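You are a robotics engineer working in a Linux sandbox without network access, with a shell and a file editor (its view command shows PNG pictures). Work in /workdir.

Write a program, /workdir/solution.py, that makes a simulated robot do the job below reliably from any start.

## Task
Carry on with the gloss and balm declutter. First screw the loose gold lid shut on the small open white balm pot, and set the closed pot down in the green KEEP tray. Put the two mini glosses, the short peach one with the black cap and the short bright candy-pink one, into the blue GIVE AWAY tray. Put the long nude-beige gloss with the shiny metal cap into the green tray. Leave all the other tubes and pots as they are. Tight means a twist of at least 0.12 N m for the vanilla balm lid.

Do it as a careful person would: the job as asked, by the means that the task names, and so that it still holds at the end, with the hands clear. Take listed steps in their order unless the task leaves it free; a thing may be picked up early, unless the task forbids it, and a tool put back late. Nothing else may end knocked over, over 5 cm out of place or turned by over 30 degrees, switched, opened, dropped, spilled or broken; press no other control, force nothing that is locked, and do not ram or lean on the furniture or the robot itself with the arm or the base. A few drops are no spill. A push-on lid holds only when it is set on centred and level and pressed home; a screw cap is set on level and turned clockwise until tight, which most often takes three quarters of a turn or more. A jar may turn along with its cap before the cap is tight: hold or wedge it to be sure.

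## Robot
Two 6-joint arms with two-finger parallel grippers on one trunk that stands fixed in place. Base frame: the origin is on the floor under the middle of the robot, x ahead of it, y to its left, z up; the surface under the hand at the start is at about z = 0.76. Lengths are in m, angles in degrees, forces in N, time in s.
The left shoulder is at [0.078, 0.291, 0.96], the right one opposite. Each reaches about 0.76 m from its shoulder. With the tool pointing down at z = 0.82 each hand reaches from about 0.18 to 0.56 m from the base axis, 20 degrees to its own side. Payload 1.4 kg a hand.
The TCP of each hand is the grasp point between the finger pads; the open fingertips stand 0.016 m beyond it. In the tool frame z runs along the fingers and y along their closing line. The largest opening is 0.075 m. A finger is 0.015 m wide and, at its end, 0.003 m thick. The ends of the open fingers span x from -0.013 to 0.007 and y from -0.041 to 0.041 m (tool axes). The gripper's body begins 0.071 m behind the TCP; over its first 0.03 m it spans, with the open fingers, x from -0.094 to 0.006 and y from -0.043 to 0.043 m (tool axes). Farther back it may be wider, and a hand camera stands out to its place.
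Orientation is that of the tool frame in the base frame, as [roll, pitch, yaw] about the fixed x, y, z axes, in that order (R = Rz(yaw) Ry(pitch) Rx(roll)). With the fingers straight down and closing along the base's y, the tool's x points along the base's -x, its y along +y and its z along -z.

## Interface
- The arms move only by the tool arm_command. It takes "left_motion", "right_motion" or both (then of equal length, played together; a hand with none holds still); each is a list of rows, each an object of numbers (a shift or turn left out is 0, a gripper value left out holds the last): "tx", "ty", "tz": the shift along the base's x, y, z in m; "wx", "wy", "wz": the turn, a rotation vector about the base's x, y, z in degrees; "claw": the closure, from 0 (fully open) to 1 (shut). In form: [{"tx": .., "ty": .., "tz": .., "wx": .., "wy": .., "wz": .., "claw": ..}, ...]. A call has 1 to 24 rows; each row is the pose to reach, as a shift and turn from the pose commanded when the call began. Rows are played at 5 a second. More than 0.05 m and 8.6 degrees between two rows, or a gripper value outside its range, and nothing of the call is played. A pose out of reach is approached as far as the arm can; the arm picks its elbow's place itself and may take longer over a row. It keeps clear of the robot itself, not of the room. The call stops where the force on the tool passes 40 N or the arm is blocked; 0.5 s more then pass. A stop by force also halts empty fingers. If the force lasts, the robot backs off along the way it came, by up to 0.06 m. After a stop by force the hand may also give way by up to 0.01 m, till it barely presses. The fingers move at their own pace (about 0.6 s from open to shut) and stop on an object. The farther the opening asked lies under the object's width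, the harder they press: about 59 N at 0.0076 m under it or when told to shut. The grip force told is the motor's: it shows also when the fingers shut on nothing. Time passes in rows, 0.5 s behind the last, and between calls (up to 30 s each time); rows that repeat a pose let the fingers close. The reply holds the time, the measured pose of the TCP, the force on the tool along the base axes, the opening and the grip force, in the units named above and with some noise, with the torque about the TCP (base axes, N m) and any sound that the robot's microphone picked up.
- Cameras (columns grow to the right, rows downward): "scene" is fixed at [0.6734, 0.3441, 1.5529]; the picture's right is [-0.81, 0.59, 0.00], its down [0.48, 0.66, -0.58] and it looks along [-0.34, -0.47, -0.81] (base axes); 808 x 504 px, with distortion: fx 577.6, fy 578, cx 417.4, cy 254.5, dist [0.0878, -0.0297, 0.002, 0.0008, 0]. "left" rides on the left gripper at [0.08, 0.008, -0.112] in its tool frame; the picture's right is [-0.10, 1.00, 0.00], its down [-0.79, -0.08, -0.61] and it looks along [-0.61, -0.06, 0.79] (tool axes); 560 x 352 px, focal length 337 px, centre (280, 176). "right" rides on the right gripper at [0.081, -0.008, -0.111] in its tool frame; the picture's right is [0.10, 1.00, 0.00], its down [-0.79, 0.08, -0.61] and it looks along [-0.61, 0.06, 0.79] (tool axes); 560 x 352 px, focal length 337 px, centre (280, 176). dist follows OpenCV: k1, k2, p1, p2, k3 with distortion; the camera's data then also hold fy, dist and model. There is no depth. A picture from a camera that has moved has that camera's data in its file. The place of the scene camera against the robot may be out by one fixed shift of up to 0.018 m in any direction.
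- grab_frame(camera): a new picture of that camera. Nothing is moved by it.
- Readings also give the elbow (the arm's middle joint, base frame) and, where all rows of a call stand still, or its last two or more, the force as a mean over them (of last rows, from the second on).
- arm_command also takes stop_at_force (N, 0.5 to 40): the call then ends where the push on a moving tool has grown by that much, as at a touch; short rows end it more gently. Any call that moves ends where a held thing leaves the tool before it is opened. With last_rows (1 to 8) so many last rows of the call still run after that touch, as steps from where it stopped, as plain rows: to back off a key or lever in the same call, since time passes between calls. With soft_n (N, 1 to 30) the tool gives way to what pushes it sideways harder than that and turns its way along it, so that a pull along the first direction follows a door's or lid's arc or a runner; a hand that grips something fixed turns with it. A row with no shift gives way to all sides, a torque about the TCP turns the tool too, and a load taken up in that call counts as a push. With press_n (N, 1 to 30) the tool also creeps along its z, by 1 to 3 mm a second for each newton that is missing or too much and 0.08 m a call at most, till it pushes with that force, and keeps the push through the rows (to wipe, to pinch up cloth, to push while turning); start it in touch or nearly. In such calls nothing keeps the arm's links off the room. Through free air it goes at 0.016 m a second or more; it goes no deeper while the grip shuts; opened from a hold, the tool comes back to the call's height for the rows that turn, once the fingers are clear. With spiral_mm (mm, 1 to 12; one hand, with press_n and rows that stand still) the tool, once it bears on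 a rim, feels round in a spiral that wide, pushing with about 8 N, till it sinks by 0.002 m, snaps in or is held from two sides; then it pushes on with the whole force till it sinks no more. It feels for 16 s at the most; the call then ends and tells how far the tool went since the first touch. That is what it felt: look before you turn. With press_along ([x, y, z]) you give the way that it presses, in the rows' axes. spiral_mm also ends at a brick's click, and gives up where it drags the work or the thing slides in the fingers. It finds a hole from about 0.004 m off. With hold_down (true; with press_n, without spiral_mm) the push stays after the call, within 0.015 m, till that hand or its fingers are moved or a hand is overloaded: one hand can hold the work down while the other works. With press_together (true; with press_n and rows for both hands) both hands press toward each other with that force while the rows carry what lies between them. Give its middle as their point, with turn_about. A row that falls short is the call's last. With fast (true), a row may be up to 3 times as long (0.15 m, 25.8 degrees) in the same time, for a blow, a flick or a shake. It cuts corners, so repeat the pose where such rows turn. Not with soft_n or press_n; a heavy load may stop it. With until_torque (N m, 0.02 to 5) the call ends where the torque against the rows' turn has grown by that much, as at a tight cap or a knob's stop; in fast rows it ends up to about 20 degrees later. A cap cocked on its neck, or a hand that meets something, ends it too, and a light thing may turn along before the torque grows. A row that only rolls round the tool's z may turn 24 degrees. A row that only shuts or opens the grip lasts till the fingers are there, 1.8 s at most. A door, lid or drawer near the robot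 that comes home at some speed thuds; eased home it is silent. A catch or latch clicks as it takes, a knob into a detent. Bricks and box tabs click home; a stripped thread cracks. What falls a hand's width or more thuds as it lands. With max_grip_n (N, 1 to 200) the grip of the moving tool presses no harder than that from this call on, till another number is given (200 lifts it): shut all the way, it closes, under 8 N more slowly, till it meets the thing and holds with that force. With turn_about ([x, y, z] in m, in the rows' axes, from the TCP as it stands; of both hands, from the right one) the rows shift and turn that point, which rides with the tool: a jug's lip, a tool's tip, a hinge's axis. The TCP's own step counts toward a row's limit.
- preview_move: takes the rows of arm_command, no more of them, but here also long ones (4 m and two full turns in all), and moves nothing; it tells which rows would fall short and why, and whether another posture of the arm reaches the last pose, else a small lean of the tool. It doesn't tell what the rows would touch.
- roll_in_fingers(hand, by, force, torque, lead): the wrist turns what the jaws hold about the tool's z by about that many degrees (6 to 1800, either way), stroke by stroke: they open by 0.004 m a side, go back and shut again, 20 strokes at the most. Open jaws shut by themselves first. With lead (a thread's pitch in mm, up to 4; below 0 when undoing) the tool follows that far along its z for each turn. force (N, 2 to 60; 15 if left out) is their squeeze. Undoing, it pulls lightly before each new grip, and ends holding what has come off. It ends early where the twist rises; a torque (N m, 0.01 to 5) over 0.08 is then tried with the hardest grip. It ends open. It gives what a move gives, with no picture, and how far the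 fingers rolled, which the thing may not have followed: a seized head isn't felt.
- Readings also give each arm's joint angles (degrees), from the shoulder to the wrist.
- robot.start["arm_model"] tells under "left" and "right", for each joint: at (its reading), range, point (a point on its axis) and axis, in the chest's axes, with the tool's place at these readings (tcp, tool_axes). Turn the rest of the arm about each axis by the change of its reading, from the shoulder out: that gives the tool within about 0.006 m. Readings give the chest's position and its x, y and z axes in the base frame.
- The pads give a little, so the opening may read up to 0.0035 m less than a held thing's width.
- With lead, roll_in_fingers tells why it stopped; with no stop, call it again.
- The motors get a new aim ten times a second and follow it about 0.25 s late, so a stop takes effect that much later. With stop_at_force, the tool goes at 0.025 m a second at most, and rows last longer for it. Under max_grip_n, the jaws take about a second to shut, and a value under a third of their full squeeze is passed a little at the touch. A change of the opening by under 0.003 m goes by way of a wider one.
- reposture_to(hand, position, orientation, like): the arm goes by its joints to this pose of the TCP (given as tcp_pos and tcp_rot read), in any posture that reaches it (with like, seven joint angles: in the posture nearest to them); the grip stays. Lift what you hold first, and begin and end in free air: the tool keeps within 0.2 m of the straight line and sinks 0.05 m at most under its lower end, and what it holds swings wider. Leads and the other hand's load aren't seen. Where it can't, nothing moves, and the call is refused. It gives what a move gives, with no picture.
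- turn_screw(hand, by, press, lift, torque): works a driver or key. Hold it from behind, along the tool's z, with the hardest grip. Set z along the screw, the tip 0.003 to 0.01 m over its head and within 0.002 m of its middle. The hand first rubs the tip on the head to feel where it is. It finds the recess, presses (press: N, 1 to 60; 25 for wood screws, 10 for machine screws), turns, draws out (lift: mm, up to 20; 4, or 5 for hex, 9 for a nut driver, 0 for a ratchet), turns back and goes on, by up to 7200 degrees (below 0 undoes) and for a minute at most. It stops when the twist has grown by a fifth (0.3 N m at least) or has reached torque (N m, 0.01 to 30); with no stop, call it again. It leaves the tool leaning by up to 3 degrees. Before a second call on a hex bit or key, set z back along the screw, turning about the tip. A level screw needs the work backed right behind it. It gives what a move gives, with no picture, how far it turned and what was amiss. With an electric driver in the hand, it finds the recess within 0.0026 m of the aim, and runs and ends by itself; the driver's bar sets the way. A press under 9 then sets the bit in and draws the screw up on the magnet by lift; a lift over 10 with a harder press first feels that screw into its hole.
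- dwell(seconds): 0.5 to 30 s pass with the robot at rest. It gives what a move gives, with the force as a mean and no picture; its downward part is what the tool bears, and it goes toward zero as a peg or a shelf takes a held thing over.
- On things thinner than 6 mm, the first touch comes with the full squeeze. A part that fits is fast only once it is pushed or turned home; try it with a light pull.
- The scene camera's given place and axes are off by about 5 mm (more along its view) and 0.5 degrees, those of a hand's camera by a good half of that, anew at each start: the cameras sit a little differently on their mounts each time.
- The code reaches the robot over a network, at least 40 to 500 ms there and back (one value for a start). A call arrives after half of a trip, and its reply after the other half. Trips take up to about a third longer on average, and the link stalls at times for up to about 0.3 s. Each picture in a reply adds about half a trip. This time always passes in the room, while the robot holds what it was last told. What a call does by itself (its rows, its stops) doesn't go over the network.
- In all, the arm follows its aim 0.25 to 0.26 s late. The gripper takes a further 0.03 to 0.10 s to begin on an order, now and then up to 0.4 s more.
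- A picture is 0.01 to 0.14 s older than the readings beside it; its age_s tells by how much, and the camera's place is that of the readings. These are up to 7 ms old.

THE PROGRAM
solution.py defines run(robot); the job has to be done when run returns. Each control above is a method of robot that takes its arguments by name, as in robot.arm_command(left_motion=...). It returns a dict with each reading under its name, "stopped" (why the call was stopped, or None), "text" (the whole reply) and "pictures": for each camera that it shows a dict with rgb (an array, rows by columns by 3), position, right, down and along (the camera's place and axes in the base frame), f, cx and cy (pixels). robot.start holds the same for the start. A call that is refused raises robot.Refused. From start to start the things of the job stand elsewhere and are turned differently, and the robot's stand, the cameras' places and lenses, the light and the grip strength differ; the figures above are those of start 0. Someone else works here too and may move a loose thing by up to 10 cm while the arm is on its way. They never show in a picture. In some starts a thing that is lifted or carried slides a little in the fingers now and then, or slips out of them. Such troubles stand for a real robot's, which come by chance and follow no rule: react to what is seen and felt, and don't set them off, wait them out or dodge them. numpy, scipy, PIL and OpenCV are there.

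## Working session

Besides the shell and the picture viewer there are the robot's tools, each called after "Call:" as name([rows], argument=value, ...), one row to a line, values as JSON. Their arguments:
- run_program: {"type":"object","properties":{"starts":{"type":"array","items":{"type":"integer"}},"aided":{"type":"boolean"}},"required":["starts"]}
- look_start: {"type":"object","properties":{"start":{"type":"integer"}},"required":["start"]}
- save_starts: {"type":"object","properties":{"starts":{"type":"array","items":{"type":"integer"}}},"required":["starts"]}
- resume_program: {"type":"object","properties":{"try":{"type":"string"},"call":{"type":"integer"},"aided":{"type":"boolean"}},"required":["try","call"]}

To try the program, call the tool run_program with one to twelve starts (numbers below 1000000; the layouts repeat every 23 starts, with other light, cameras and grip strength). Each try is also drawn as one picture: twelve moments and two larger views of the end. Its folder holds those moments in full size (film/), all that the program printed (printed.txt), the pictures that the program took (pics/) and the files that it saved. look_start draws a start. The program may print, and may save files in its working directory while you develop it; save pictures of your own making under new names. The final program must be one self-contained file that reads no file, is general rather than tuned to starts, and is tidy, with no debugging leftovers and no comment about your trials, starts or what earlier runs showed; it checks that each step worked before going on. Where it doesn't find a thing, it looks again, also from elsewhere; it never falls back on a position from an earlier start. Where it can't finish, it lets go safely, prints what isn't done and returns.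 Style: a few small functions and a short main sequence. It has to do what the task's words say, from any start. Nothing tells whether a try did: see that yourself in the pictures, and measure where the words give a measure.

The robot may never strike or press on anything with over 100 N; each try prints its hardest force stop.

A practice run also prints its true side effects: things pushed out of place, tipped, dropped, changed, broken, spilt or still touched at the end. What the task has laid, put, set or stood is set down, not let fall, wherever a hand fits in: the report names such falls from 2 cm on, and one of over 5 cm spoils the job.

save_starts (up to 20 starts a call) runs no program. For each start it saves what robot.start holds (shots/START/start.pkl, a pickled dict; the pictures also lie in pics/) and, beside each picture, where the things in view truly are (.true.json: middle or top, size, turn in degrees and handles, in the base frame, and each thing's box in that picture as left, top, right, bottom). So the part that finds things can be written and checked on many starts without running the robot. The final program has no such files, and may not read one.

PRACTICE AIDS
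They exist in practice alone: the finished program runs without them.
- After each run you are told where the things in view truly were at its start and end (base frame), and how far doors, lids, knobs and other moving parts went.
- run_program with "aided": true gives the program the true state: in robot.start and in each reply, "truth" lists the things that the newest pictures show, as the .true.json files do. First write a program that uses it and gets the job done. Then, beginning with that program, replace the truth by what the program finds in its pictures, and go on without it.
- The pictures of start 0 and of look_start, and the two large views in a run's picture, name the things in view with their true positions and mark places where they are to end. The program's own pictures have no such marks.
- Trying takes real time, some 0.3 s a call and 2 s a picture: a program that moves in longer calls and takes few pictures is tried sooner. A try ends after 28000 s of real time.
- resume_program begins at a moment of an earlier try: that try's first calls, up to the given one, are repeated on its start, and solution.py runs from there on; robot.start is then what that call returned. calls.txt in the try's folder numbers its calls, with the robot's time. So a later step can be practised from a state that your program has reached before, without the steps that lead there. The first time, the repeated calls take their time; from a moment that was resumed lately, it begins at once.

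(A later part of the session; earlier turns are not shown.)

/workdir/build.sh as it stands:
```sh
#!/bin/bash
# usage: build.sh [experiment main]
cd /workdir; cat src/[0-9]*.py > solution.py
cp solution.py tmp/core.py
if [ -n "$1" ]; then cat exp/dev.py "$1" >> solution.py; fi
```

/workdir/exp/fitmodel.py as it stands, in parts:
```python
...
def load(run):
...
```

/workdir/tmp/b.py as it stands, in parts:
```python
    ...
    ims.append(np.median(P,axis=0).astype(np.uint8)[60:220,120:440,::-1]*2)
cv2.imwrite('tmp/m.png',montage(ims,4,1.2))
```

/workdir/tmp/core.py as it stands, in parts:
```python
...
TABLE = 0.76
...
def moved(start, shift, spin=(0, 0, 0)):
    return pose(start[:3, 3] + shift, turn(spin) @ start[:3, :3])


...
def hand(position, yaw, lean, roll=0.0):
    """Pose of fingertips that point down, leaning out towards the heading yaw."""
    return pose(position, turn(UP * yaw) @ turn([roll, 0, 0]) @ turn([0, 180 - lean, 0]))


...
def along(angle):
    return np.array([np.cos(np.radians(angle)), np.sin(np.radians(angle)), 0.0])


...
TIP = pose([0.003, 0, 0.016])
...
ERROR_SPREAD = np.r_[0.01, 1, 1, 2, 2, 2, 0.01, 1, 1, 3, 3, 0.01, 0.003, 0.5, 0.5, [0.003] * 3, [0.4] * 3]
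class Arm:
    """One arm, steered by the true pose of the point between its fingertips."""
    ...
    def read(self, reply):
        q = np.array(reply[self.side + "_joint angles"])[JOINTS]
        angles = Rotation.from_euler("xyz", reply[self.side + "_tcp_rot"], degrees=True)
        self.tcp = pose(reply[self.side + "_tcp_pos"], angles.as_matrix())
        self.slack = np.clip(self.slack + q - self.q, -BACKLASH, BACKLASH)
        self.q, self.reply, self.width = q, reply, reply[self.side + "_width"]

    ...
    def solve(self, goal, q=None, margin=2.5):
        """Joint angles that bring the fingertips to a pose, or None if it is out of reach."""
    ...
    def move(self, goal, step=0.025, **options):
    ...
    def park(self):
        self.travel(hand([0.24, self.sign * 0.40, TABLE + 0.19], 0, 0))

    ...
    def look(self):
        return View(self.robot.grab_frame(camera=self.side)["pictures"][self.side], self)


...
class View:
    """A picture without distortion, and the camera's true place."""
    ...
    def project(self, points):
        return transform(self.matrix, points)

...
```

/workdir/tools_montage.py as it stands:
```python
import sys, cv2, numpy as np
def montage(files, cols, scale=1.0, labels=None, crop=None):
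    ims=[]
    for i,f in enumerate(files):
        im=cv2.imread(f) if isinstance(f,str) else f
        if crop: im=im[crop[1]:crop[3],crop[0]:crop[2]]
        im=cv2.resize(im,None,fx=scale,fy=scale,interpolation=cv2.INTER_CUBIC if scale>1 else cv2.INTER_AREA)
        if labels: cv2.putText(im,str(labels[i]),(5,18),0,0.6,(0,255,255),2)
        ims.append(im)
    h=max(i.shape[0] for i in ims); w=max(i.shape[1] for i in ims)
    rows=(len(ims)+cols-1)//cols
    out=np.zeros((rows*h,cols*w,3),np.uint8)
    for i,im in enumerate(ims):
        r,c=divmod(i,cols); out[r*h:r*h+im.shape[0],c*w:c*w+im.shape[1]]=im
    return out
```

```bash
cd /workdir; cat > tmp/a.py <<'EOF'
import pickle,sys,numpy as np
log=pickle.load(open('runs/%s/log.pkl'%sys.argv[1],'rb')); side=sys.argv[2]
for i,(n,kw,r) in enumerate(log):
    if n=='arm_command' and side+'_motion' in kw: print(i,r['time'],r[side+'_tcp_pos'],r[side+'_tcp_rot'],r[side+'_force'],r[side+'_joint angles'],r['stopped'] or '')
EOF
python3 tmp/a.py 014_start18 left | tail -8
```

```text
11 17.0 [0.5183, 0.2024, 0.9057] [-179.8, 20.2, 168.0] [-7.6, 2.3, -1.5] [12.0, 36.3, 0.0, 73.4, 50.1, 89.8, -0.1] 
13 19.0 [0.5745, 0.1224, 0.8458] [179.9, 32.8, 150.9] [-7.5, 2.1, 0.0] [18.0, 46.1, 0.0, 73.9, 27.6, 84.1, -9.4] 
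15 21.6 [0.5161, 0.0388, 0.8463] [-179.7, 21.9, -174.7] [-5.9, 5.2, -0.7] [31.1, 54.2, 0.0, 55.9, 51.8, 102.5, 34.3] 
17 24.9 [0.468, 0.1012, 0.8522] [179.4, 3.1, -126.5] [5.8, -3.7, 0.2] [21.8, 47.4, 0.0, 66.4, 66.0, 93.2, 75.3] 
19 28.5 [0.4982, 0.1411, 0.834] [-180.0, 11.7, 170.1] [4.6, -1.5, -0.6] [19.7, 47.7, 0.0, 69.7, 51.1, 92.0, 9.6] 
21 32.5 [0.4712, 0.0516, 0.8465] [-179.9, 10.1, 99.0] [1.3, -0.1, 0.3] [32.4, 52.9, 0.0, 57.1, 63.4, 82.3, -48.3] 
25 41.7 [0.6322, 0.1665, 0.8587] [173.3, 26.0, 133.1] [0.6, -1.3, 1.6] [12.9, 71.3, 0.0, 21.4, 61.8, 81.6, -30.5] 
28 43.3 [0.6294, 0.1653, 0.8628] [172.6, 26.3, 132.7] [-1.8, 0.0, -0.2] [13.2, 66.8, 0.0, 29.5, 57.6, 81.9, -30.5] stopped in row 3 (left hand): the force on the tool passed its limit at 40 N (the readings are from after the stop); the commanded pose is now the measured one
```

View /workdir/runs/014_start18/film.png

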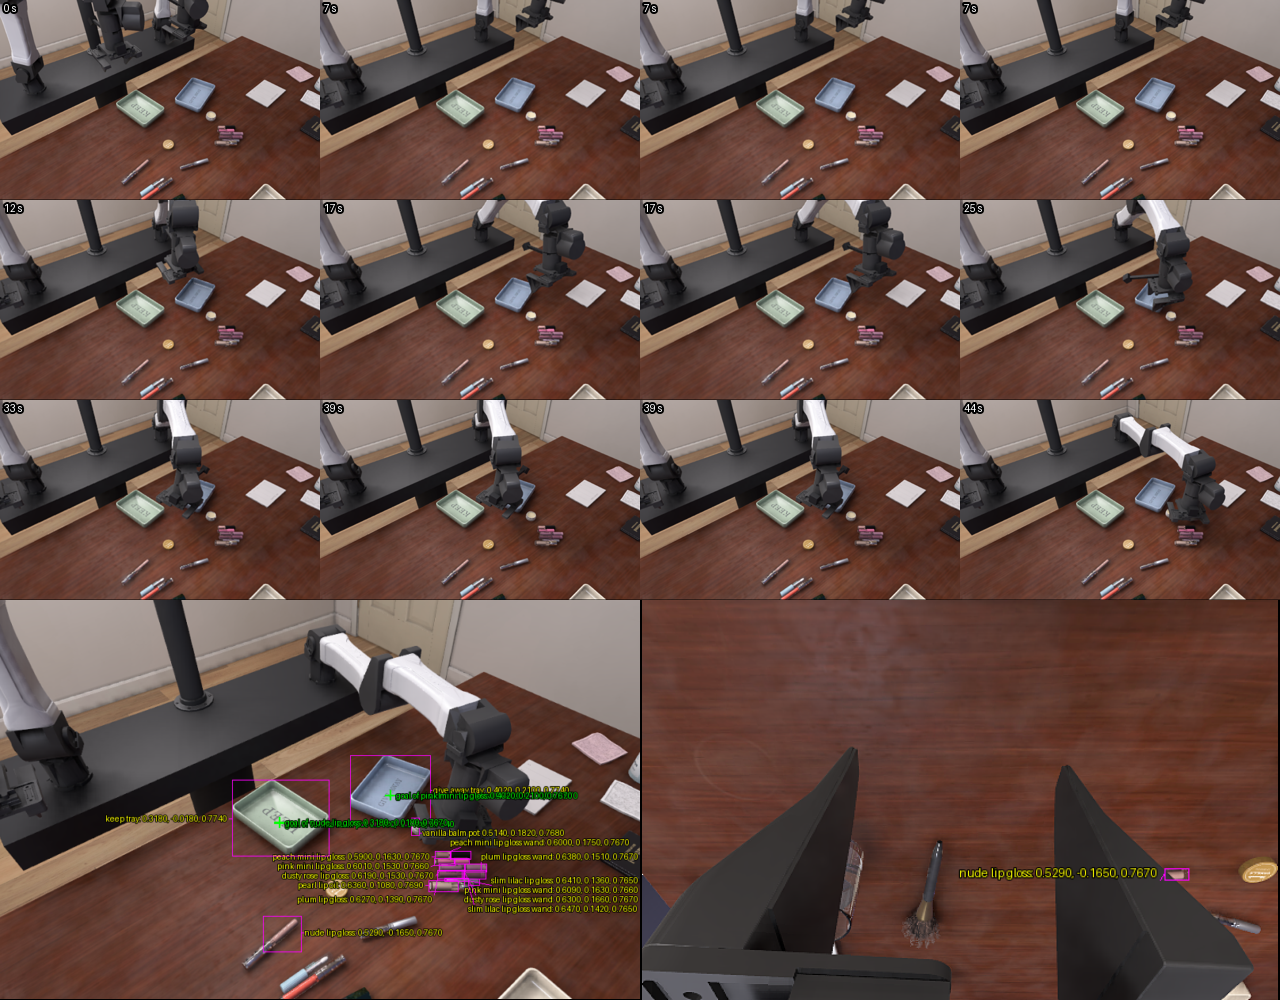

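```bash
cd /workdir; cat > tmp/a.py <<'EOF'
import pickle,sys,numpy as np,glob
np.set_printoptions(precision=1,suppress=True,linewidth=220)
sys.path.insert(0,'tmp'); from core import *
for f in sorted(glob.glob('runs/014_*/log.pkl')):
    log=pickle.load(open(f,'rb')); last={}
    for i,(n,kw,r) in enumerate(log):
        if n=='mark:calib': print(f[5:16],kw['side'][0],kw['error']/ERROR_SPREAD)
        for t in r.get('truth',[]):
            if 'centre' in t:
                c=np.array(t['centre'])
                if t['name'] in last and np.linalg.norm(c-last[t['name']][0])>0.004: print('   moved',t['name'],last[t['name']],'->',c.tolist(),t['yaw'],'call',i,'t',r['time'],r['left_tcp_pos'],r['right_tcp_pos'])
                last[t['name']]=(c.tolist(),t['yaw'],r['time'])
EOF
python3 tmp/a.py
```

```text
Traceback (most recent call last):
  File "/workdir/tmp/a.py", line 12, in <module>
    last[t['name']]=(c.tolist(),t['yaw'],r['time'])
                                         ~^^^^^^^^
KeyError: 'time'
```

```bash
cd /workdir; sed -i "s/r\['time'\]/r.get('time')/g; s/r\['left_tcp_pos'\],r\['right_tcp_pos'\]/r.get('left_tcp_pos'),r.get('right_tcp_pos')/" tmp/a.py; python3 tmp/a.py
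```

```text
014_start17 l [ 0.   0.2  1.1 -0.3 -0.8  2.1  0.  -1.   1.  -1.9 -1.2  0.   1.2  0.1 -1.5 -0.8 -0.8 -1.2 -0.3  0.6 -0.6]
014_start17 r [-0.  -0.   1.3  0.3  0.1 -0.5  0.  -1.6  1.1 -1.7 -1.   0.   1.3  0.4 -1.5  0.8 -0.2 -0.8 -0.4 -0.3 -0.4]
014_start18 l [ 0.   0.2  1.8  2.7  0.2  2.6 -0.  -1.4  2.1 -2.7 -0.9 -0.   0.3  0.2 -1.5  0.3 -1.3  0.9  1.   0.2 -0.6]
   moved vanilla balm pot ([0.526, 0.171, 0.768], -41.0, None) -> [0.514, 0.182, 0.768] -45.0 call 28 t 43.3 [0.6294, 0.1653, 0.8628] [0.2438, -0.4012, 0.9663]
014_start2/ l [ 0.   0.2  1.7  0.2  0.9 -0.2 -0.  -1.5  1.1 -2.1 -1.7 -0.   1.2 -0.6 -2.1 -0.2 -0.  -1.4  0.1 -0.8  0.7]
014_start2/ r [-0.   0.4  1.3  1.3  0.2 -0.8  0.  -1.7  1.7 -2.2 -1.2  0.   0.4  0.6 -2.1  0.1 -0.4  0.9  0.1 -0.3  0.2]
014_start5/ l [ 0.   0.3  1.1  0.   0.4  0.  -0.  -1.3  0.1 -1.7 -0.9  0.   0.9 -0.1 -2.3  0.7 -0.2  0.4 -0.5 -0.4 -0.1]
014_start7/ l [ 0.   0.5  0.9 -2.   0.2 -0.4  0.  -1.1 -1.2 -0.8 -1.2  0.   1.2  0.  -2.7  0.9  0.2  0.5 -0.1  0.4  0.3]
014_start9/ l [ 0.   0.6  0.9  0.4 -0.2  1.9  0.  -1.2  0.9 -1.9 -1.   0.   0.7 -0.1 -2.4 -0.9 -0.8  1.   0.1  0.1  0.7]
   moved give away tray ([0.323, 0.101, 0.774], -89.0, 55.6) -> [0.312, 0.163, 0.774] -89.0 call 39 t 58.6 [0.4657, -0.0917, 0.8423] [0.2414, -0.4008, 0.966]
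014_start9/ r [-0.   0.1  0.9 -0.3  0.7  1.1  0.  -1.3  0.5 -1.5 -0.8  0.   0.6  0.1 -1.8 -0.6 -0.6  1.  -0.1  0.3 -0.3]
```

```bash
cd /workdir; cat > exp/replay.py <<'EOF'
import pickle,sys,numpy as np,glob,cv2
np.set_printoptions(precision=2,suppress=True,linewidth=220)
sys.path.insert(0,'/workdir/tmp'); sys.path.insert(0,'/workdir')
from core import *
from tools_montage import montage
def replay(run):
    """yield (index, tag, view, truth) for each picture, with the final calibration of its arm"""
    log=pickle.load(open('/workdir/runs/%s/log.pkl'%run,'rb'))
    class R: start=log[0][2]
    arms={s:Arm(R,s) for s in ('left','right')}
    for n,kw,r in log:
        if n=='mark:calib': arms[kw['side']].error=kw['error']
    truth={}; tag={}; out=[]
    for i,(n,kw,r) in enumerate(log):
        for t in r.get('truth',[]):
            if 'centre' in t: truth[t['name']]=t
        if n=='mark:look': tag=kw
        if n=='arm_command':
            for s,a in arms.items():
                if s+'_motion' in kw: a.read(r)
        if n=='grab_frame':
            c=kw['camera']; out.append((i,dict(tag,camera=c),View(r['pictures'][c],arms.get(c)),dict(truth))); tag={}
    return out
def bgr(v): return np.ascontiguousarray(np.uint8(np.clip(v.rgb[...,::-1],0,255)))
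EOF
cat > tmp/a.py <<'EOF'
sys=__import__('sys'); sys.path.insert(0,'exp')
from replay import *
o=replay('014_start18'); ims=[]
for i,tag,v,T in o[-5:]:
    im=bgr(v)
    for t in T.values():
        p=v.project(np.array(t['centre'])); cv2.circle(im,tuple(np.int32(p).tolist()),3,(0,255,0),-1)
    if v.arm: print(i,tag,(v.tool@TIP)[:3,3],Rotation.from_matrix(v.tool[:3,:3]).as_euler('xyz',degrees=True),v.camera[:3,3])
    if v.arm: ims.append(im)
cv2.imwrite('tmp/m.png',montage(ims,2))
log=pickle.load(open('runs/014_start18/log.pkl','rb')); print(log[28][1]); print(log[25][1]['left_motion'][-3:])
EOF
python3 tmp/a.py
```

```text
20 {'camera': 'left'} [0.47 0.15 0.81] [178.52   5.17 175.09] [0.38 0.16 0.93]
22 {'camera': 'left'} [0.44 0.07 0.83] [-174.86    4.3   105.11] [0.44 0.16 0.94]
27 {'what': 'minis', 'side': 'left', 'h': 0.06, 'camera': 'left'} [0.6  0.17 0.83] [178.82  19.8  140.1 ] [0.52 0.25 0.92]
30 {'what': 'minis', 'side': 'left', 'h': 0.026, 'camera': 'left'} [0.6  0.17 0.83] [178.32  20.23 140.01] [0.51 0.25 0.92]
{'left_motion': [{'tx': 0.000540331178469855, 'ty': -0.0014908508891563477, 'tz': -0.0010231803644336068, 'wx': -0.3814091269268646, 'wy': -0.12062292549360372, 'wz': -0.12945606084056183, 'claw': 0.0}, {'tx': 0.0010634950979448998, 'ty': -0.0010896739780983655, 'tz': -0.007238053725860727, 'wx': -0.4102546120636847, 'wy': -0.06885434317343941, 'wz': -0.0391260680096669, 'claw': 0.0}, {'tx': 0.0012168575015563121, 'ty': -0.0004040819372374549, 'tz': -0.016494148551029042, 'wx': -0.4201277913775561, 'wy': 0.12321311088296547, 'wz': 0.08473414445800219, 'claw': 0.0}, {'tx': 0.0012532125235867886, 'ty': 0.0003129710461807489, 'tz': -0.025802736672226545, 'wx': -0.42969242299184984, 'wy': 0.3136893625813711, 'wz': 0.20813919399749303, 'claw': 0.0}, {'tx':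 0.001490814387617223, 'ty': 0.0007943629237706917, 'tz': -0.032135029214217736, 'wx': -0.4567235339620794, 'wy': 0.3609025865136036, 'wz': 0.29769832885227543, 'claw': 0.0}, {'tx': 0.0021675763709999574, 'ty': 0.0008414288564959904, 'tz': -0.033256637366560815, 'wx': -0.5144862725042936, 'wy': 0.1612646070817121, 'wz': 0.32910350226506885, 'claw': 0.0}]}
[{'tx': 0.13895449766327767, 'ty': 0.10601479211984027, 'tz': 0.0010640133532017204, 'wx': -9.40024106873046, 'wy': -9.538181400532237, 'wz': 33.053955918793505, 'claw': 0.0}, {'tx': 0.15200979036347112, 'ty': 0.11697593156763159, 'tz': 0.0010068269042547984, 'wx': -10.074672913038835, 'wy': -10.685712723149827, 'wz': 36.269830484350045, 'claw': 0.0}, {'tx': 0.15646874756107282, 'ty': 0.12113288514933174, 'tz': 0.0009578456073547903, 'wx': -10.210741210085862, 'wy': -11.151840962785677, 'wz': 37.43595785880613, 'claw': 0.0}]
```

View /workdir/tmp/m.png

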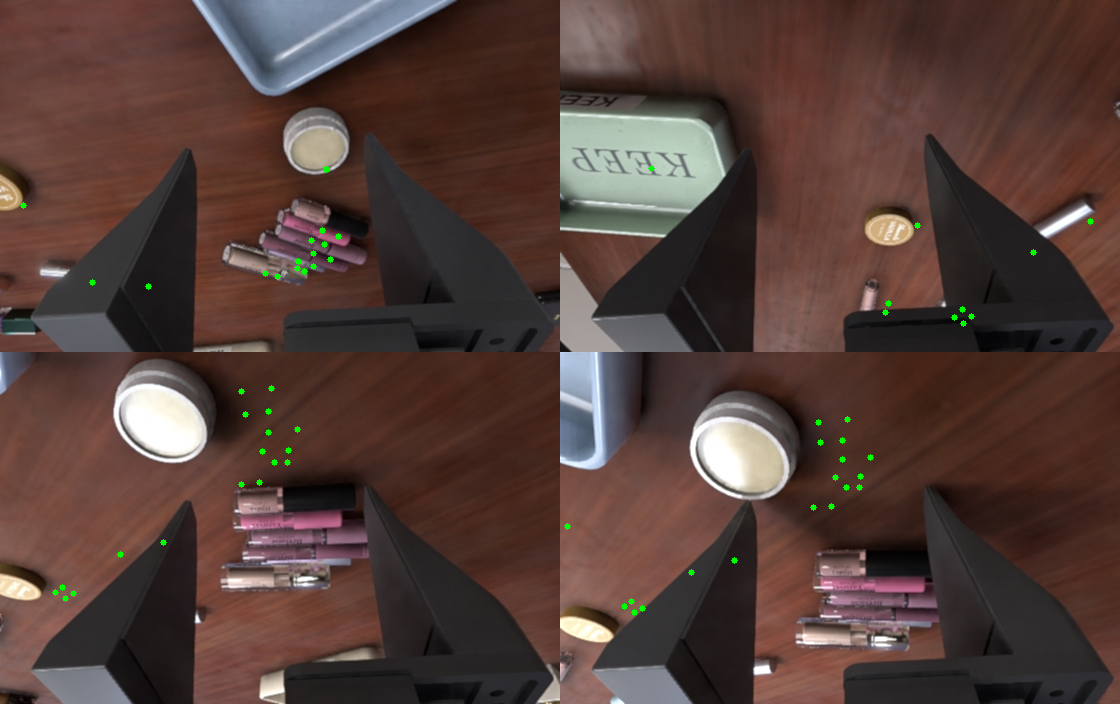

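```bash
cd /workdir; cat > tmp/a.py <<'EOF'
sys=__import__('sys'); sys.path.insert(0,'exp')
from replay import *
np.set_printoptions(precision=3)
ims=[]
for run in ['014_start2','014_start5','014_start7','014_start9','014_start17','014_start18']:
  for i,tag,v,T in replay(run):
    if tag.get('what')!='minis': continue
    im=bgr(v)
    for t in T.values():
        p=v.project(np.array(t['centre'])); cv2.circle(im,tuple(np.int32(p).tolist()),3,(0,255,0),-1)
    print(run,i,v.q,'tip',(v.tool@TIP)[:3,3],'read',(v.tcp@TIP)[:3,3],'cam in tcp',(np.linalg.inv(v.tcp)@v.given)[:3,3])
    ims.append(im)
cv2.imwrite('tmp/m.png',montage(ims,4,0.7))
EOF
python3 tmp/a.py
```

```text
014_start2 27 [ 14.7  73.3  24.5  49.5  74.8 -20.6] tip [0.649 0.118 0.819] read [0.655 0.111 0.824] cam in tcp [ 0.083  0.006 -0.111]
014_start2 30 [ 14.3  72.4  35.6  40.4  75.  -20.5] tip [0.644 0.124 0.777] read [0.652 0.117 0.782] cam in tcp [ 0.079  0.007 -0.112]
014_start5 27 [ 17.7  72.4  23.   63.8  81.5 -20.4] tip [0.596 0.12  0.818] read [0.601 0.116 0.82 ] cam in tcp [ 0.078  0.007 -0.113]
014_start5 30 [ 17.2  72.6  33.   54.5  81.1 -20.2] tip [0.595 0.124 0.773] read [0.601 0.12  0.774] cam in tcp [ 0.08   0.007 -0.112]
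014_start7 27 [ 12.9  75.4  18.7  74.9  81.4 -24.5] tip [0.589 0.172 0.81 ] read [0.576 0.174 0.809] cam in tcp [ 0.084  0.007 -0.103]
014_start7 30 [ 12.6  70.3  33.   62.5  81.4 -24.1] tip [0.599 0.172 0.793] read [0.587 0.173 0.791] cam in tcp [ 0.081  0.007 -0.113]
014_start9 27 [ 21.8  66.2  36.1  49.3  82.3 -19.5] tip [0.6   0.069 0.821] read [0.611 0.07  0.825] cam in tcp [ 0.079  0.007 -0.112]
014_start9 30 [ 21.6  66.5  43.5  42.3  82.5 -19.1] tip [0.597 0.073 0.787] read [0.608 0.074 0.79 ] cam in tcp [ 0.079  0.007 -0.112]
014_start17 27 [ 15.6  65.   37.   69.5  87.7 -27.7] tip [0.548 0.17  0.819] read [0.553 0.178 0.819] cam in tcp [ 0.08   0.009 -0.111]
014_start17 30 [ 15.3  64.7  45.6  61.1  87.9 -27.4] tip [0.547 0.173 0.784] read [0.553 0.181 0.784] cam in tcp [ 0.08   0.008 -0.112]
014_start18 27 [ 12.9  71.3  21.4  61.8  81.6 -30.5] tip [0.603 0.169 0.83 ] read [0.636 0.165 0.843] cam in tcp [ 0.078  0.008 -0.114]
014_start18 30 [ 13.2  66.8  29.5  57.6  81.9 -30.5] tip [0.601 0.17  0.834] read [0.634 0.164 0.847] cam in tcp [ 0.086  0.005 -0.106]
```

View /workdir/tmp/m.png

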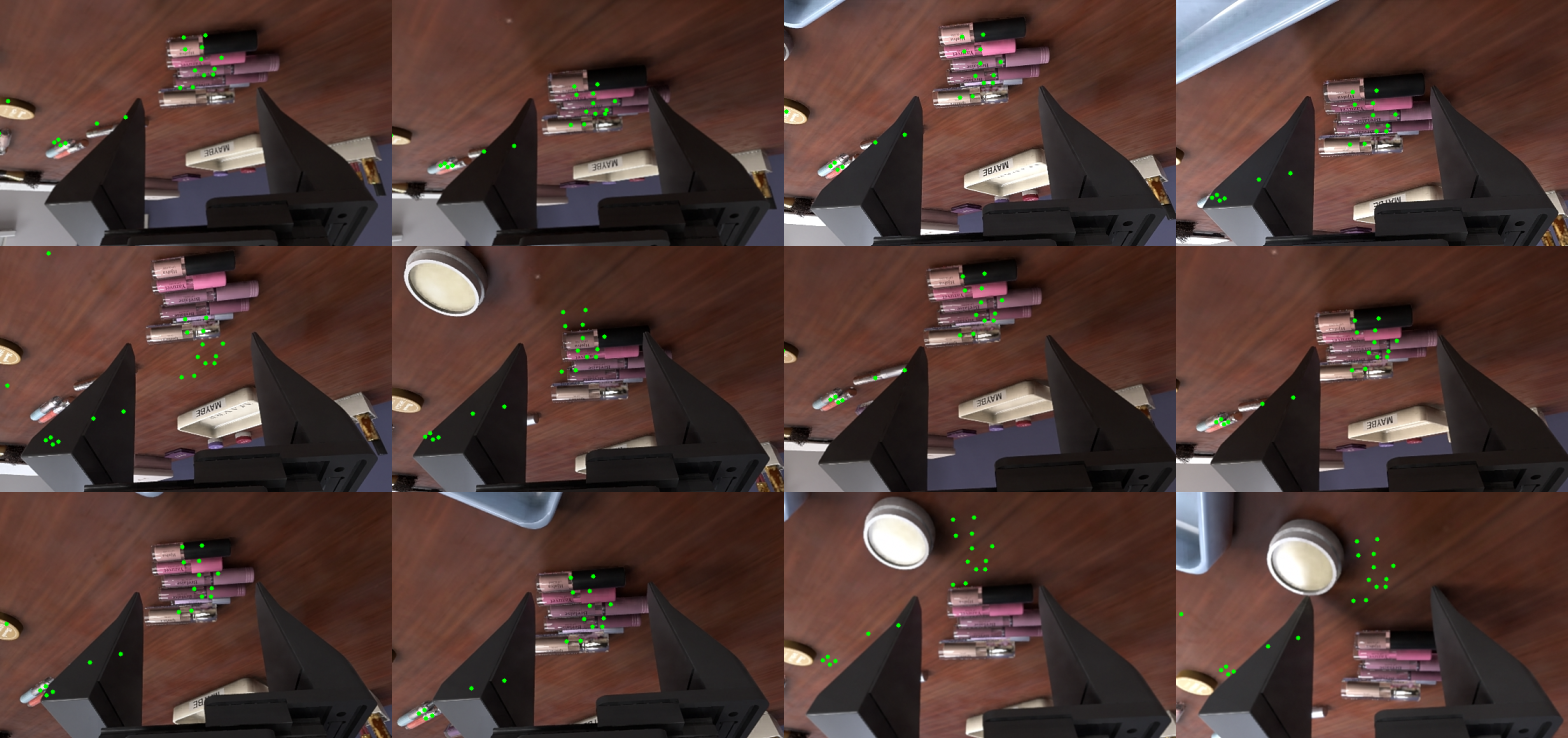

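```bash
cd /workdir; cat > tmp/m.py <<'EOF'
@logged
def run(robot):
    arms={s:Arm(robot,s) for s in ['left','right']}
    for a in arms.values(): a.park()
    a=arms['left']
    for lean,h in [(33,0.10),(15,0.10)]:
      for e in [40,34,30,27,24,21]:
        for d in np.arange(0.4,0.7,0.0005):
            g=hand(np.array([0.06,0.3,TABLE+h])+along(-18)*d,-39,lean); q=a.solve(g)
            if q is not None and q[2]<e: break
        a.move(moved(g,-along(-18)*0.08)); a.move(g); qs=[a.q]
        for k in range(3): a.read(robot.dwell(seconds=0.5+0.13*k)); qs.append(a.q)
        print(lean,e,'d %.3f'%d,'q',q[1:4],'miss',(np.array(qs)-q)[:,1:3].ravel(),a.reply['left_force'])
      a.move(moved(g,-along(-18)*0.08))
EOF
cat exp/lidlib.py tmp/m.py > tmp/e.py; ./build.sh tmp/e.py
```

```text
(no output)
```

Call:
run_program(starts=[18,7], aided=true)

```text
start 18: the program ran to its end; ended at 111 s after 64 calls; force stops 2, the hardest at 40 N; side effects: none; picture: runs/015_start18/film.png
truly, at the start (base frame, m): vanilla balm pot middle [0.526, 0.171, 0.768], turned -41.0 degrees; keep tray top [0.318, -0.018, 0.764], turned -171.0 degrees; peach mini lip gloss middle [0.59, 0.163, 0.767], turned -39.0 degrees; give away tray middle [0.402, 0.21, 0.774], turned 110.0 degrees; pink mini lip gloss middle [0.601, 0.153, 0.766], turned -39.0 degrees; nude lip gloss middle [0.529, -0.165, 0.767], turned -174.0 degrees; keep tray middle [0.318, -0.018, 0.774], turned -171.0 degrees; vanilla balm lid middle [0.52, -0.04, 0.764], turned -90.0 degrees; nude lip gloss wand middle [0.531, -0.184, 0.767], turned -174.0 degrees; peach mini lip gloss wand middle [0.6, 0.175, 0.767], turned -39.0 degrees; pink mini lip gloss wand middle [0.609, 0.163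, 0.766], turned -39.0 degrees; dusty rose lip gloss middle [0.619, 0.153, 0.767], turned -40.0 degrees; clear lip gloss middle [0.604, -0.152, 0.767], turned 176.0 degrees; plum lip gloss middle [0.627, 0.139, 0.767], turned -40.0 degrees; slim cherry lipstick middle [0.62, -0.046, 0.766], turned -22.0 degrees; clear lip gloss wand middle [0.603, -0.171, 0.767], turned 176.0 degrees
truly, at the end (base frame, m): vanilla balm pot middle [0.526, 0.171, 0.768], turned -41.0 degrees; keep tray top [0.318, -0.018, 0.764], turned -171.0 degrees; peach mini lip gloss middle [0.59, 0.163, 0.767], turned -39.0 degrees; give away tray middle [0.402, 0.21, 0.774], turned 110.0 degrees; pink mini lip gloss middle [0.601, 0.153, 0.766], turned -39.0 degrees; nude lip gloss middle [0.529, -0.165, 0.767], turned -174.0 degrees; keep tray middle [0.318, -0.018, 0.774], turned -171.0 degrees; peach mini lip gloss wand middle [0.6, 0.175, 0.767], turned -39.0 degrees; dusty rose lip gloss middle [0.619, 0.153, 0.767], turned -40.0 degrees; pink mini lip gloss wand middle [0.609, 0.163, 0.766], turned -39.0 degrees; plum lip gloss middle [0.627, 0.139, 0.767], turned -40.0 degrees; dusty rose lip gloss wand middle [0.63, 0.166, 0.767], turned -40.0 degrees; slim lilac lip gloss middle [0.641, 0.136, 0.765], turned -41.0 degrees; pearl lip oil middle [0.636, 0.108, 0.769], turned -40.0 degrees; plum lip gloss wand middle [0.638, 0.151, 0.767], turned -40.0 degrees; pearl lip oil wand middle [0.644, 0.118, 0.769], turned -40.0 degrees
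33 40 d 0.596 q [60.81 39.85 48.41] miss [-1.51  2.45 -0.41  1.45 -0.31  1.25 -0.31  1.15] [-10.6, 4.0, -1.6]
33 34 d 0.602 q [64.16 33.57 51.42] miss [-1.46  2.23 -1.06  2.23 -1.06  1.83 -1.06  1.83] [-11.7, 3.8, -1.9]
33 30 d 0.605 q [66.15 29.54 53.43] miss [-0.25 -0.84 -1.05 -0.34 -0.45  1.56  1.45  2.36] [13.2, -3.0, 0.2]
33 27 d 0.607 q [67.64 26.63 54.88] miss [-3.94  6.47 -3.44  6.97 -3.34  6.47 -3.34  6.47] [-12.3, 3.4, -1.4]
33 24 d 0.608 q [69.33 23.31 56.54] miss [-3.53  7.99 -3.53  8.59 -1.93  8.89 -0.83 10.79] [16.1, -3.5, -0.4]
33 21 d 0.609 q [71.19 19.5  58.45] miss [-6.59 16.3  -6.49 16.5  -5.99 15.4  -5.99 15.4 ] [-8.8, 2.9, -0.9]
15 40 d 0.517 q [58.8  39.65 67.55] miss [-2.3   7.45 -2.2   7.45 -2.2   7.45 -2.2   7.45] [-5.4, 2.8, 0.0]
15 34 d 0.522 q [61.88 33.78 70.34] miss [-2.78 10.92 -2.58 10.22 -2.58 10.22 -2.58 10.22] [-9.4, 2.8, -2.0]
15 30 d 0.526 q [64.02 29.59 72.33] miss [-3.82 11.81 -3.22 11.21 -3.22 11.21 -3.22 11.21] [-10.0, 3.1, -1.7]
15 27 d 0.527 q [65.53 26.7  73.78] miss [-4.43 13.2  -4.03 12.9  -4.03 12.9  -4.03 12.8 ] [-9.8, 2.8, -1.5]
15 24 d 0.529 q [67.19 23.23 75.5 ] miss [-5.79 15.87 -5.49 15.67 -5.49 15.27 -5.49 15.27] [-12.9, 4.2, -2.1]
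15 21 d 0.530 q [69.07 19.57 77.34] miss [-6.27 17.53 -6.37 17.73 -6.27 17.33 -6.27 17.33] [-13.0, 3.5, -0.7]

start 7: the program ran to its end; ended at 122 s after 64 calls; force stops 0; side effects: none; picture: runs/015_start7/film.png
truly, at the start (base frame, m): vanilla balm pot middle [0.501, 0.144, 0.768], turned 24.0 degrees; keep tray top [0.406, -0.208, 0.764], turned 166.0 degrees; peach mini lip gloss middle [0.59, 0.163, 0.767], turned -39.0 degrees; give away tray middle [0.364, 0.279, 0.774], turned -100.0 degrees; pink mini lip gloss middle [0.601, 0.153, 0.766], turned -39.0 degrees; nude lip gloss middle [0.529, -0.165, 0.767], turned -174.0 degrees; keep tray middle [0.406, -0.208, 0.774], turned 166.0 degrees; vanilla balm lid middle [0.52, -0.04, 0.764], turned -90.0 degrees; nude lip gloss wand middle [0.531, -0.184, 0.767], turned -174.0 degrees; clear lip gloss middle [0.604, -0.152, 0.767], turned 176.0 degrees; clear lip gloss wand middle [0.603, -0.171, 0.767], turned 176.0 degrees; coral lip gloss middle [0.617, -0.182, 0.767], turned -4.0 degrees; coral lip gloss wand middle [0.619, -0.164, 0.767], turned -4.0 degrees; swatch tile middle [0.58, 0.455, 0.763], turned -87.0 degrees; slim cherry lipstick middle [0.62, -0.046, 0.766], turned -22.0 degrees; slim cherry lipstick cap middle [0.638, -0.001, 0.766], turned -22.0 degrees
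truly, at the end (base frame, m): vanilla balm pot middle [0.501, 0.144, 0.768], turned 24.0 degrees; keep tray top [0.406, -0.208, 0.764], turned 166.0 degrees; peach mini lip gloss middle [0.59, 0.163, 0.767], turned -39.0 degrees; give away tray middle [0.364, 0.279, 0.774], turned -100.0 degrees; pink mini lip gloss middle [0.601, 0.153, 0.766], turned -39.0 degrees; nude lip gloss middle [0.529, -0.165, 0.767], turned -174.0 degrees; keep tray middle [0.406, -0.208, 0.774], turned 166.0 degrees; peach mini lip gloss wand middle [0.6, 0.175, 0.767], turned -39.0 degrees; pink mini lip gloss wand middle [0.609, 0.163, 0.766], turned -39.0 degrees; dusty rose lip gloss middle [0.619, 0.153, 0.767], turned -40.0 degrees; plum lip gloss middle [0.627, 0.139, 0.767], turned -40.0 degrees; dusty rose lip gloss wand middle [0.63, 0.166, 0.767], turned -40.0 degrees; slim lilac lip gloss middle [0.641, 0.136, 0.765], turned -41.0 degrees; pearl lip oil middle [0.636, 0.108, 0.769], turned -40.0 degrees; plum lip gloss wand middle [0.638, 0.151, 0.767], turned -40.0 degrees; slim lilac lip gloss wand middle [0.647, 0.142, 0.765], turned -41.0 degrees
33 40 d 0.596 q [60.87 39.77 48.53] miss [ 0.13 -1.67  0.13 -1.67  0.13 -1.67  0.13 -1.67] [-1.6, 1.0, 0.0]
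33 34 d 0.602 q [63.86 33.94 51.31] miss [-0.26 -0.44 -0.26 -0.74 -0.26 -0.74 -0.26 -0.74] [0.5, 0.2, 1.5]
33 30 d 0.605 q [66.28 29.25 53.65] miss [ 0.82 -0.75  0.72 -0.85  0.72 -0.85  0.72 -0.85] [5.5, -0.9, 1.8]
33 27 d 0.607 q [67.73 26.29 55.09] miss [ 2.37 -2.19  1.77 -1.49  1.77 -1.49  1.77 -1.49] [6.3, -0.7, -0.1]
33 24 d 0.608 q [69.22 23.39 56.56] miss [-0.62  2.31  0.58  0.91  0.58  1.01  0.58  1.01] [8.3, -0.7, 0.2]
33 21 d 0.610 q [71.39 19.26 58.57] miss [ 0.21  0.74  1.81 -0.36  1.81  0.14  1.81  0.14] [7.0, -1.4, -1.5]
15 40 d 0.517 q [58.81 39.54 67.54] miss [-0.81  1.26 -0.61  1.16 -0.61  1.16 -0.61  1.16] [-5.2, 1.6, -0.6]
15 34 d 0.522 q [61.8  33.91 70.28] miss [-0.7  -0.01 -0.5  -0.11 -0.5  -0.11 -0.5  -0.11] [2.4, -1.0, 2.1]
15 30 d 0.526 q [64.02 29.54 72.35] miss [ 0.38 -0.74  1.18 -2.94  1.28 -2.84  1.28 -2.84] [3.0, -1.6, 1.9]
15 27 d 0.527 q [65.84 26.18 74.14] miss [ 1.06 -1.48  2.16 -1.98  2.16 -1.88  2.16 -1.88] [7.1, -2.1, 1.2]
15 24 d 0.529 q [67.05 23.74 75.18] miss [ 0.35  0.06  1.85 -0.74  1.75 -0.34  1.75 -0.24] [8.5, -2.9, -0.7]
15 21 d 0.530 q [68.41 20.88 76.57] miss [-0.21  1.52  1.69  0.22  1.69  0.62  1.69  0.62] [7.3, -3.4, -1.1]
```

```bash
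cd /workdir; cat > tmp/a.py <<'EOF'
sys=__import__('sys'); sys.path.insert(0,'exp')
from replay import *
class R: start=pickle.load(open('shots/2/start.pkl','rb'))
a=Arm(R,'left')
for name,p in [('pink L2',[0.655,0.110]),('pink L9',[0.605,0.06]),('pink L0',[0.605,0.11])]:
  for h in (0.003,0.03,0.045):
    print(name,h,[(l,None if (q:=a.solve(hand([*p,TABLE+h],-39,l))) is None else round(q[2])) for l in range(20,43,3)])
for yawoff in (0,30,60,90):
  for h in (0.003,0.045):
    out=[]
    for lean in (0,10,20,30,36):
        ok=[d for d in np.arange(0.2,0.7,0.005) if (q:=a.solve(hand(np.array([0.06,0.3,TABLE+h])+along(-30)*d,-30+yawoff,lean))) is not None and q[2]>42]
        out.append('%d:%.3f-%.3f'%(lean,min(ok),max(ok)) if ok else None)
    print(yawoff,h,out)
print('roll')
for roll in (10,20,30):
  for h in (0.045,):
    ok=[d for d in np.arange(0.2,0.7,0.005) if (q:=a.solve(hand(np.array([0.06,0.3,TABLE+h])+along(-30)*d,-30+90,0,-roll))) is not None and q[2]>42]
    print(roll,min(ok),max(ok))
EOF
python3 tmp/a.py
```

```text
pink L2 0.003 [(20, None), (23, None), (26, None), (29, None), (32, None), (35, 37), (38, 48), (41, 56)]
pink L2 0.03 [(20, None), (23, None), (26, None), (29, None), (32, None), (35, 34), (38, 46), (41, 54)]
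pink L2 0.045 [(20, None), (23, None), (26, None), (29, None), (32, None), (35, 31), (38, 44), (41, 53)]
pink L9 0.003 [(20, None), (23, None), (26, 31), (29, 45), (32, 54), (35, 61), (38, 68), (41, 73)]
pink L9 0.03 [(20, None), (23, None), (26, 24), (29, 41), (32, 52), (35, 60), (38, 66), (41, 72)]
pink L9 0.045 [(20, None), (23, None), (26, None), (29, 39), (32, 50), (35, 58), (38, 65), (41, 71)]
pink L0 0.003 [(20, None), (23, 36), (26, 47), (29, 56), (32, 63), (35, 69), (38, 75), (41, 80)]
pink L0 0.03 [(20, None), (23, 31), (26, 44), (29, 54), (32, 61), (35, 68), (38, 73), (41, 78)]
pink L0 0.045 [(20, None), (23, 26), (26, 42), (29, 52), (32, 60), (35, 66), (38, 72), (41, 78)]
0 0.003 ['0:0.200-0.470', '10:0.200-0.510', '20:0.200-0.560', '30:0.200-0.605', '36:0.225-0.630']
0 0.045 ['0:0.200-0.460', '10:0.200-0.505', '20:0.200-0.550', '30:0.200-0.595', '36:0.200-0.625']
30 0.003 ['0:0.200-0.475', '10:0.200-0.515', '20:0.200-0.550', '30:0.200-0.590', '36:0.200-0.615']
30 0.045 ['0:0.200-0.465', '10:0.200-0.505', '20:0.200-0.545', '30:0.200-0.585', '36:0.200-0.610']
60 0.003 ['0:0.200-0.490', '10:0.200-0.515', '20:0.200-0.535', '30:0.200-0.555', '36:0.200-0.570']
60 0.045 ['0:0.200-0.485', '10:0.200-0.505', '20:0.200-0.530', '30:0.200-0.550', '36:0.200-0.560']
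90 0.003 ['0:0.200-0.510', '10:0.200-0.515', '20:0.200-0.515', '30:0.200-0.510', '36:0.200-0.505']
90 0.045 ['0:0.200-0.505', '10:0.200-0.505', '20:0.200-0.505', '30:0.200-0.500', '36:0.200-0.495']
roll
10 0.2 0.5500000000000003
20 0.2 0.5950000000000004
30 0.20500000000000002 0.6400000000000003
```

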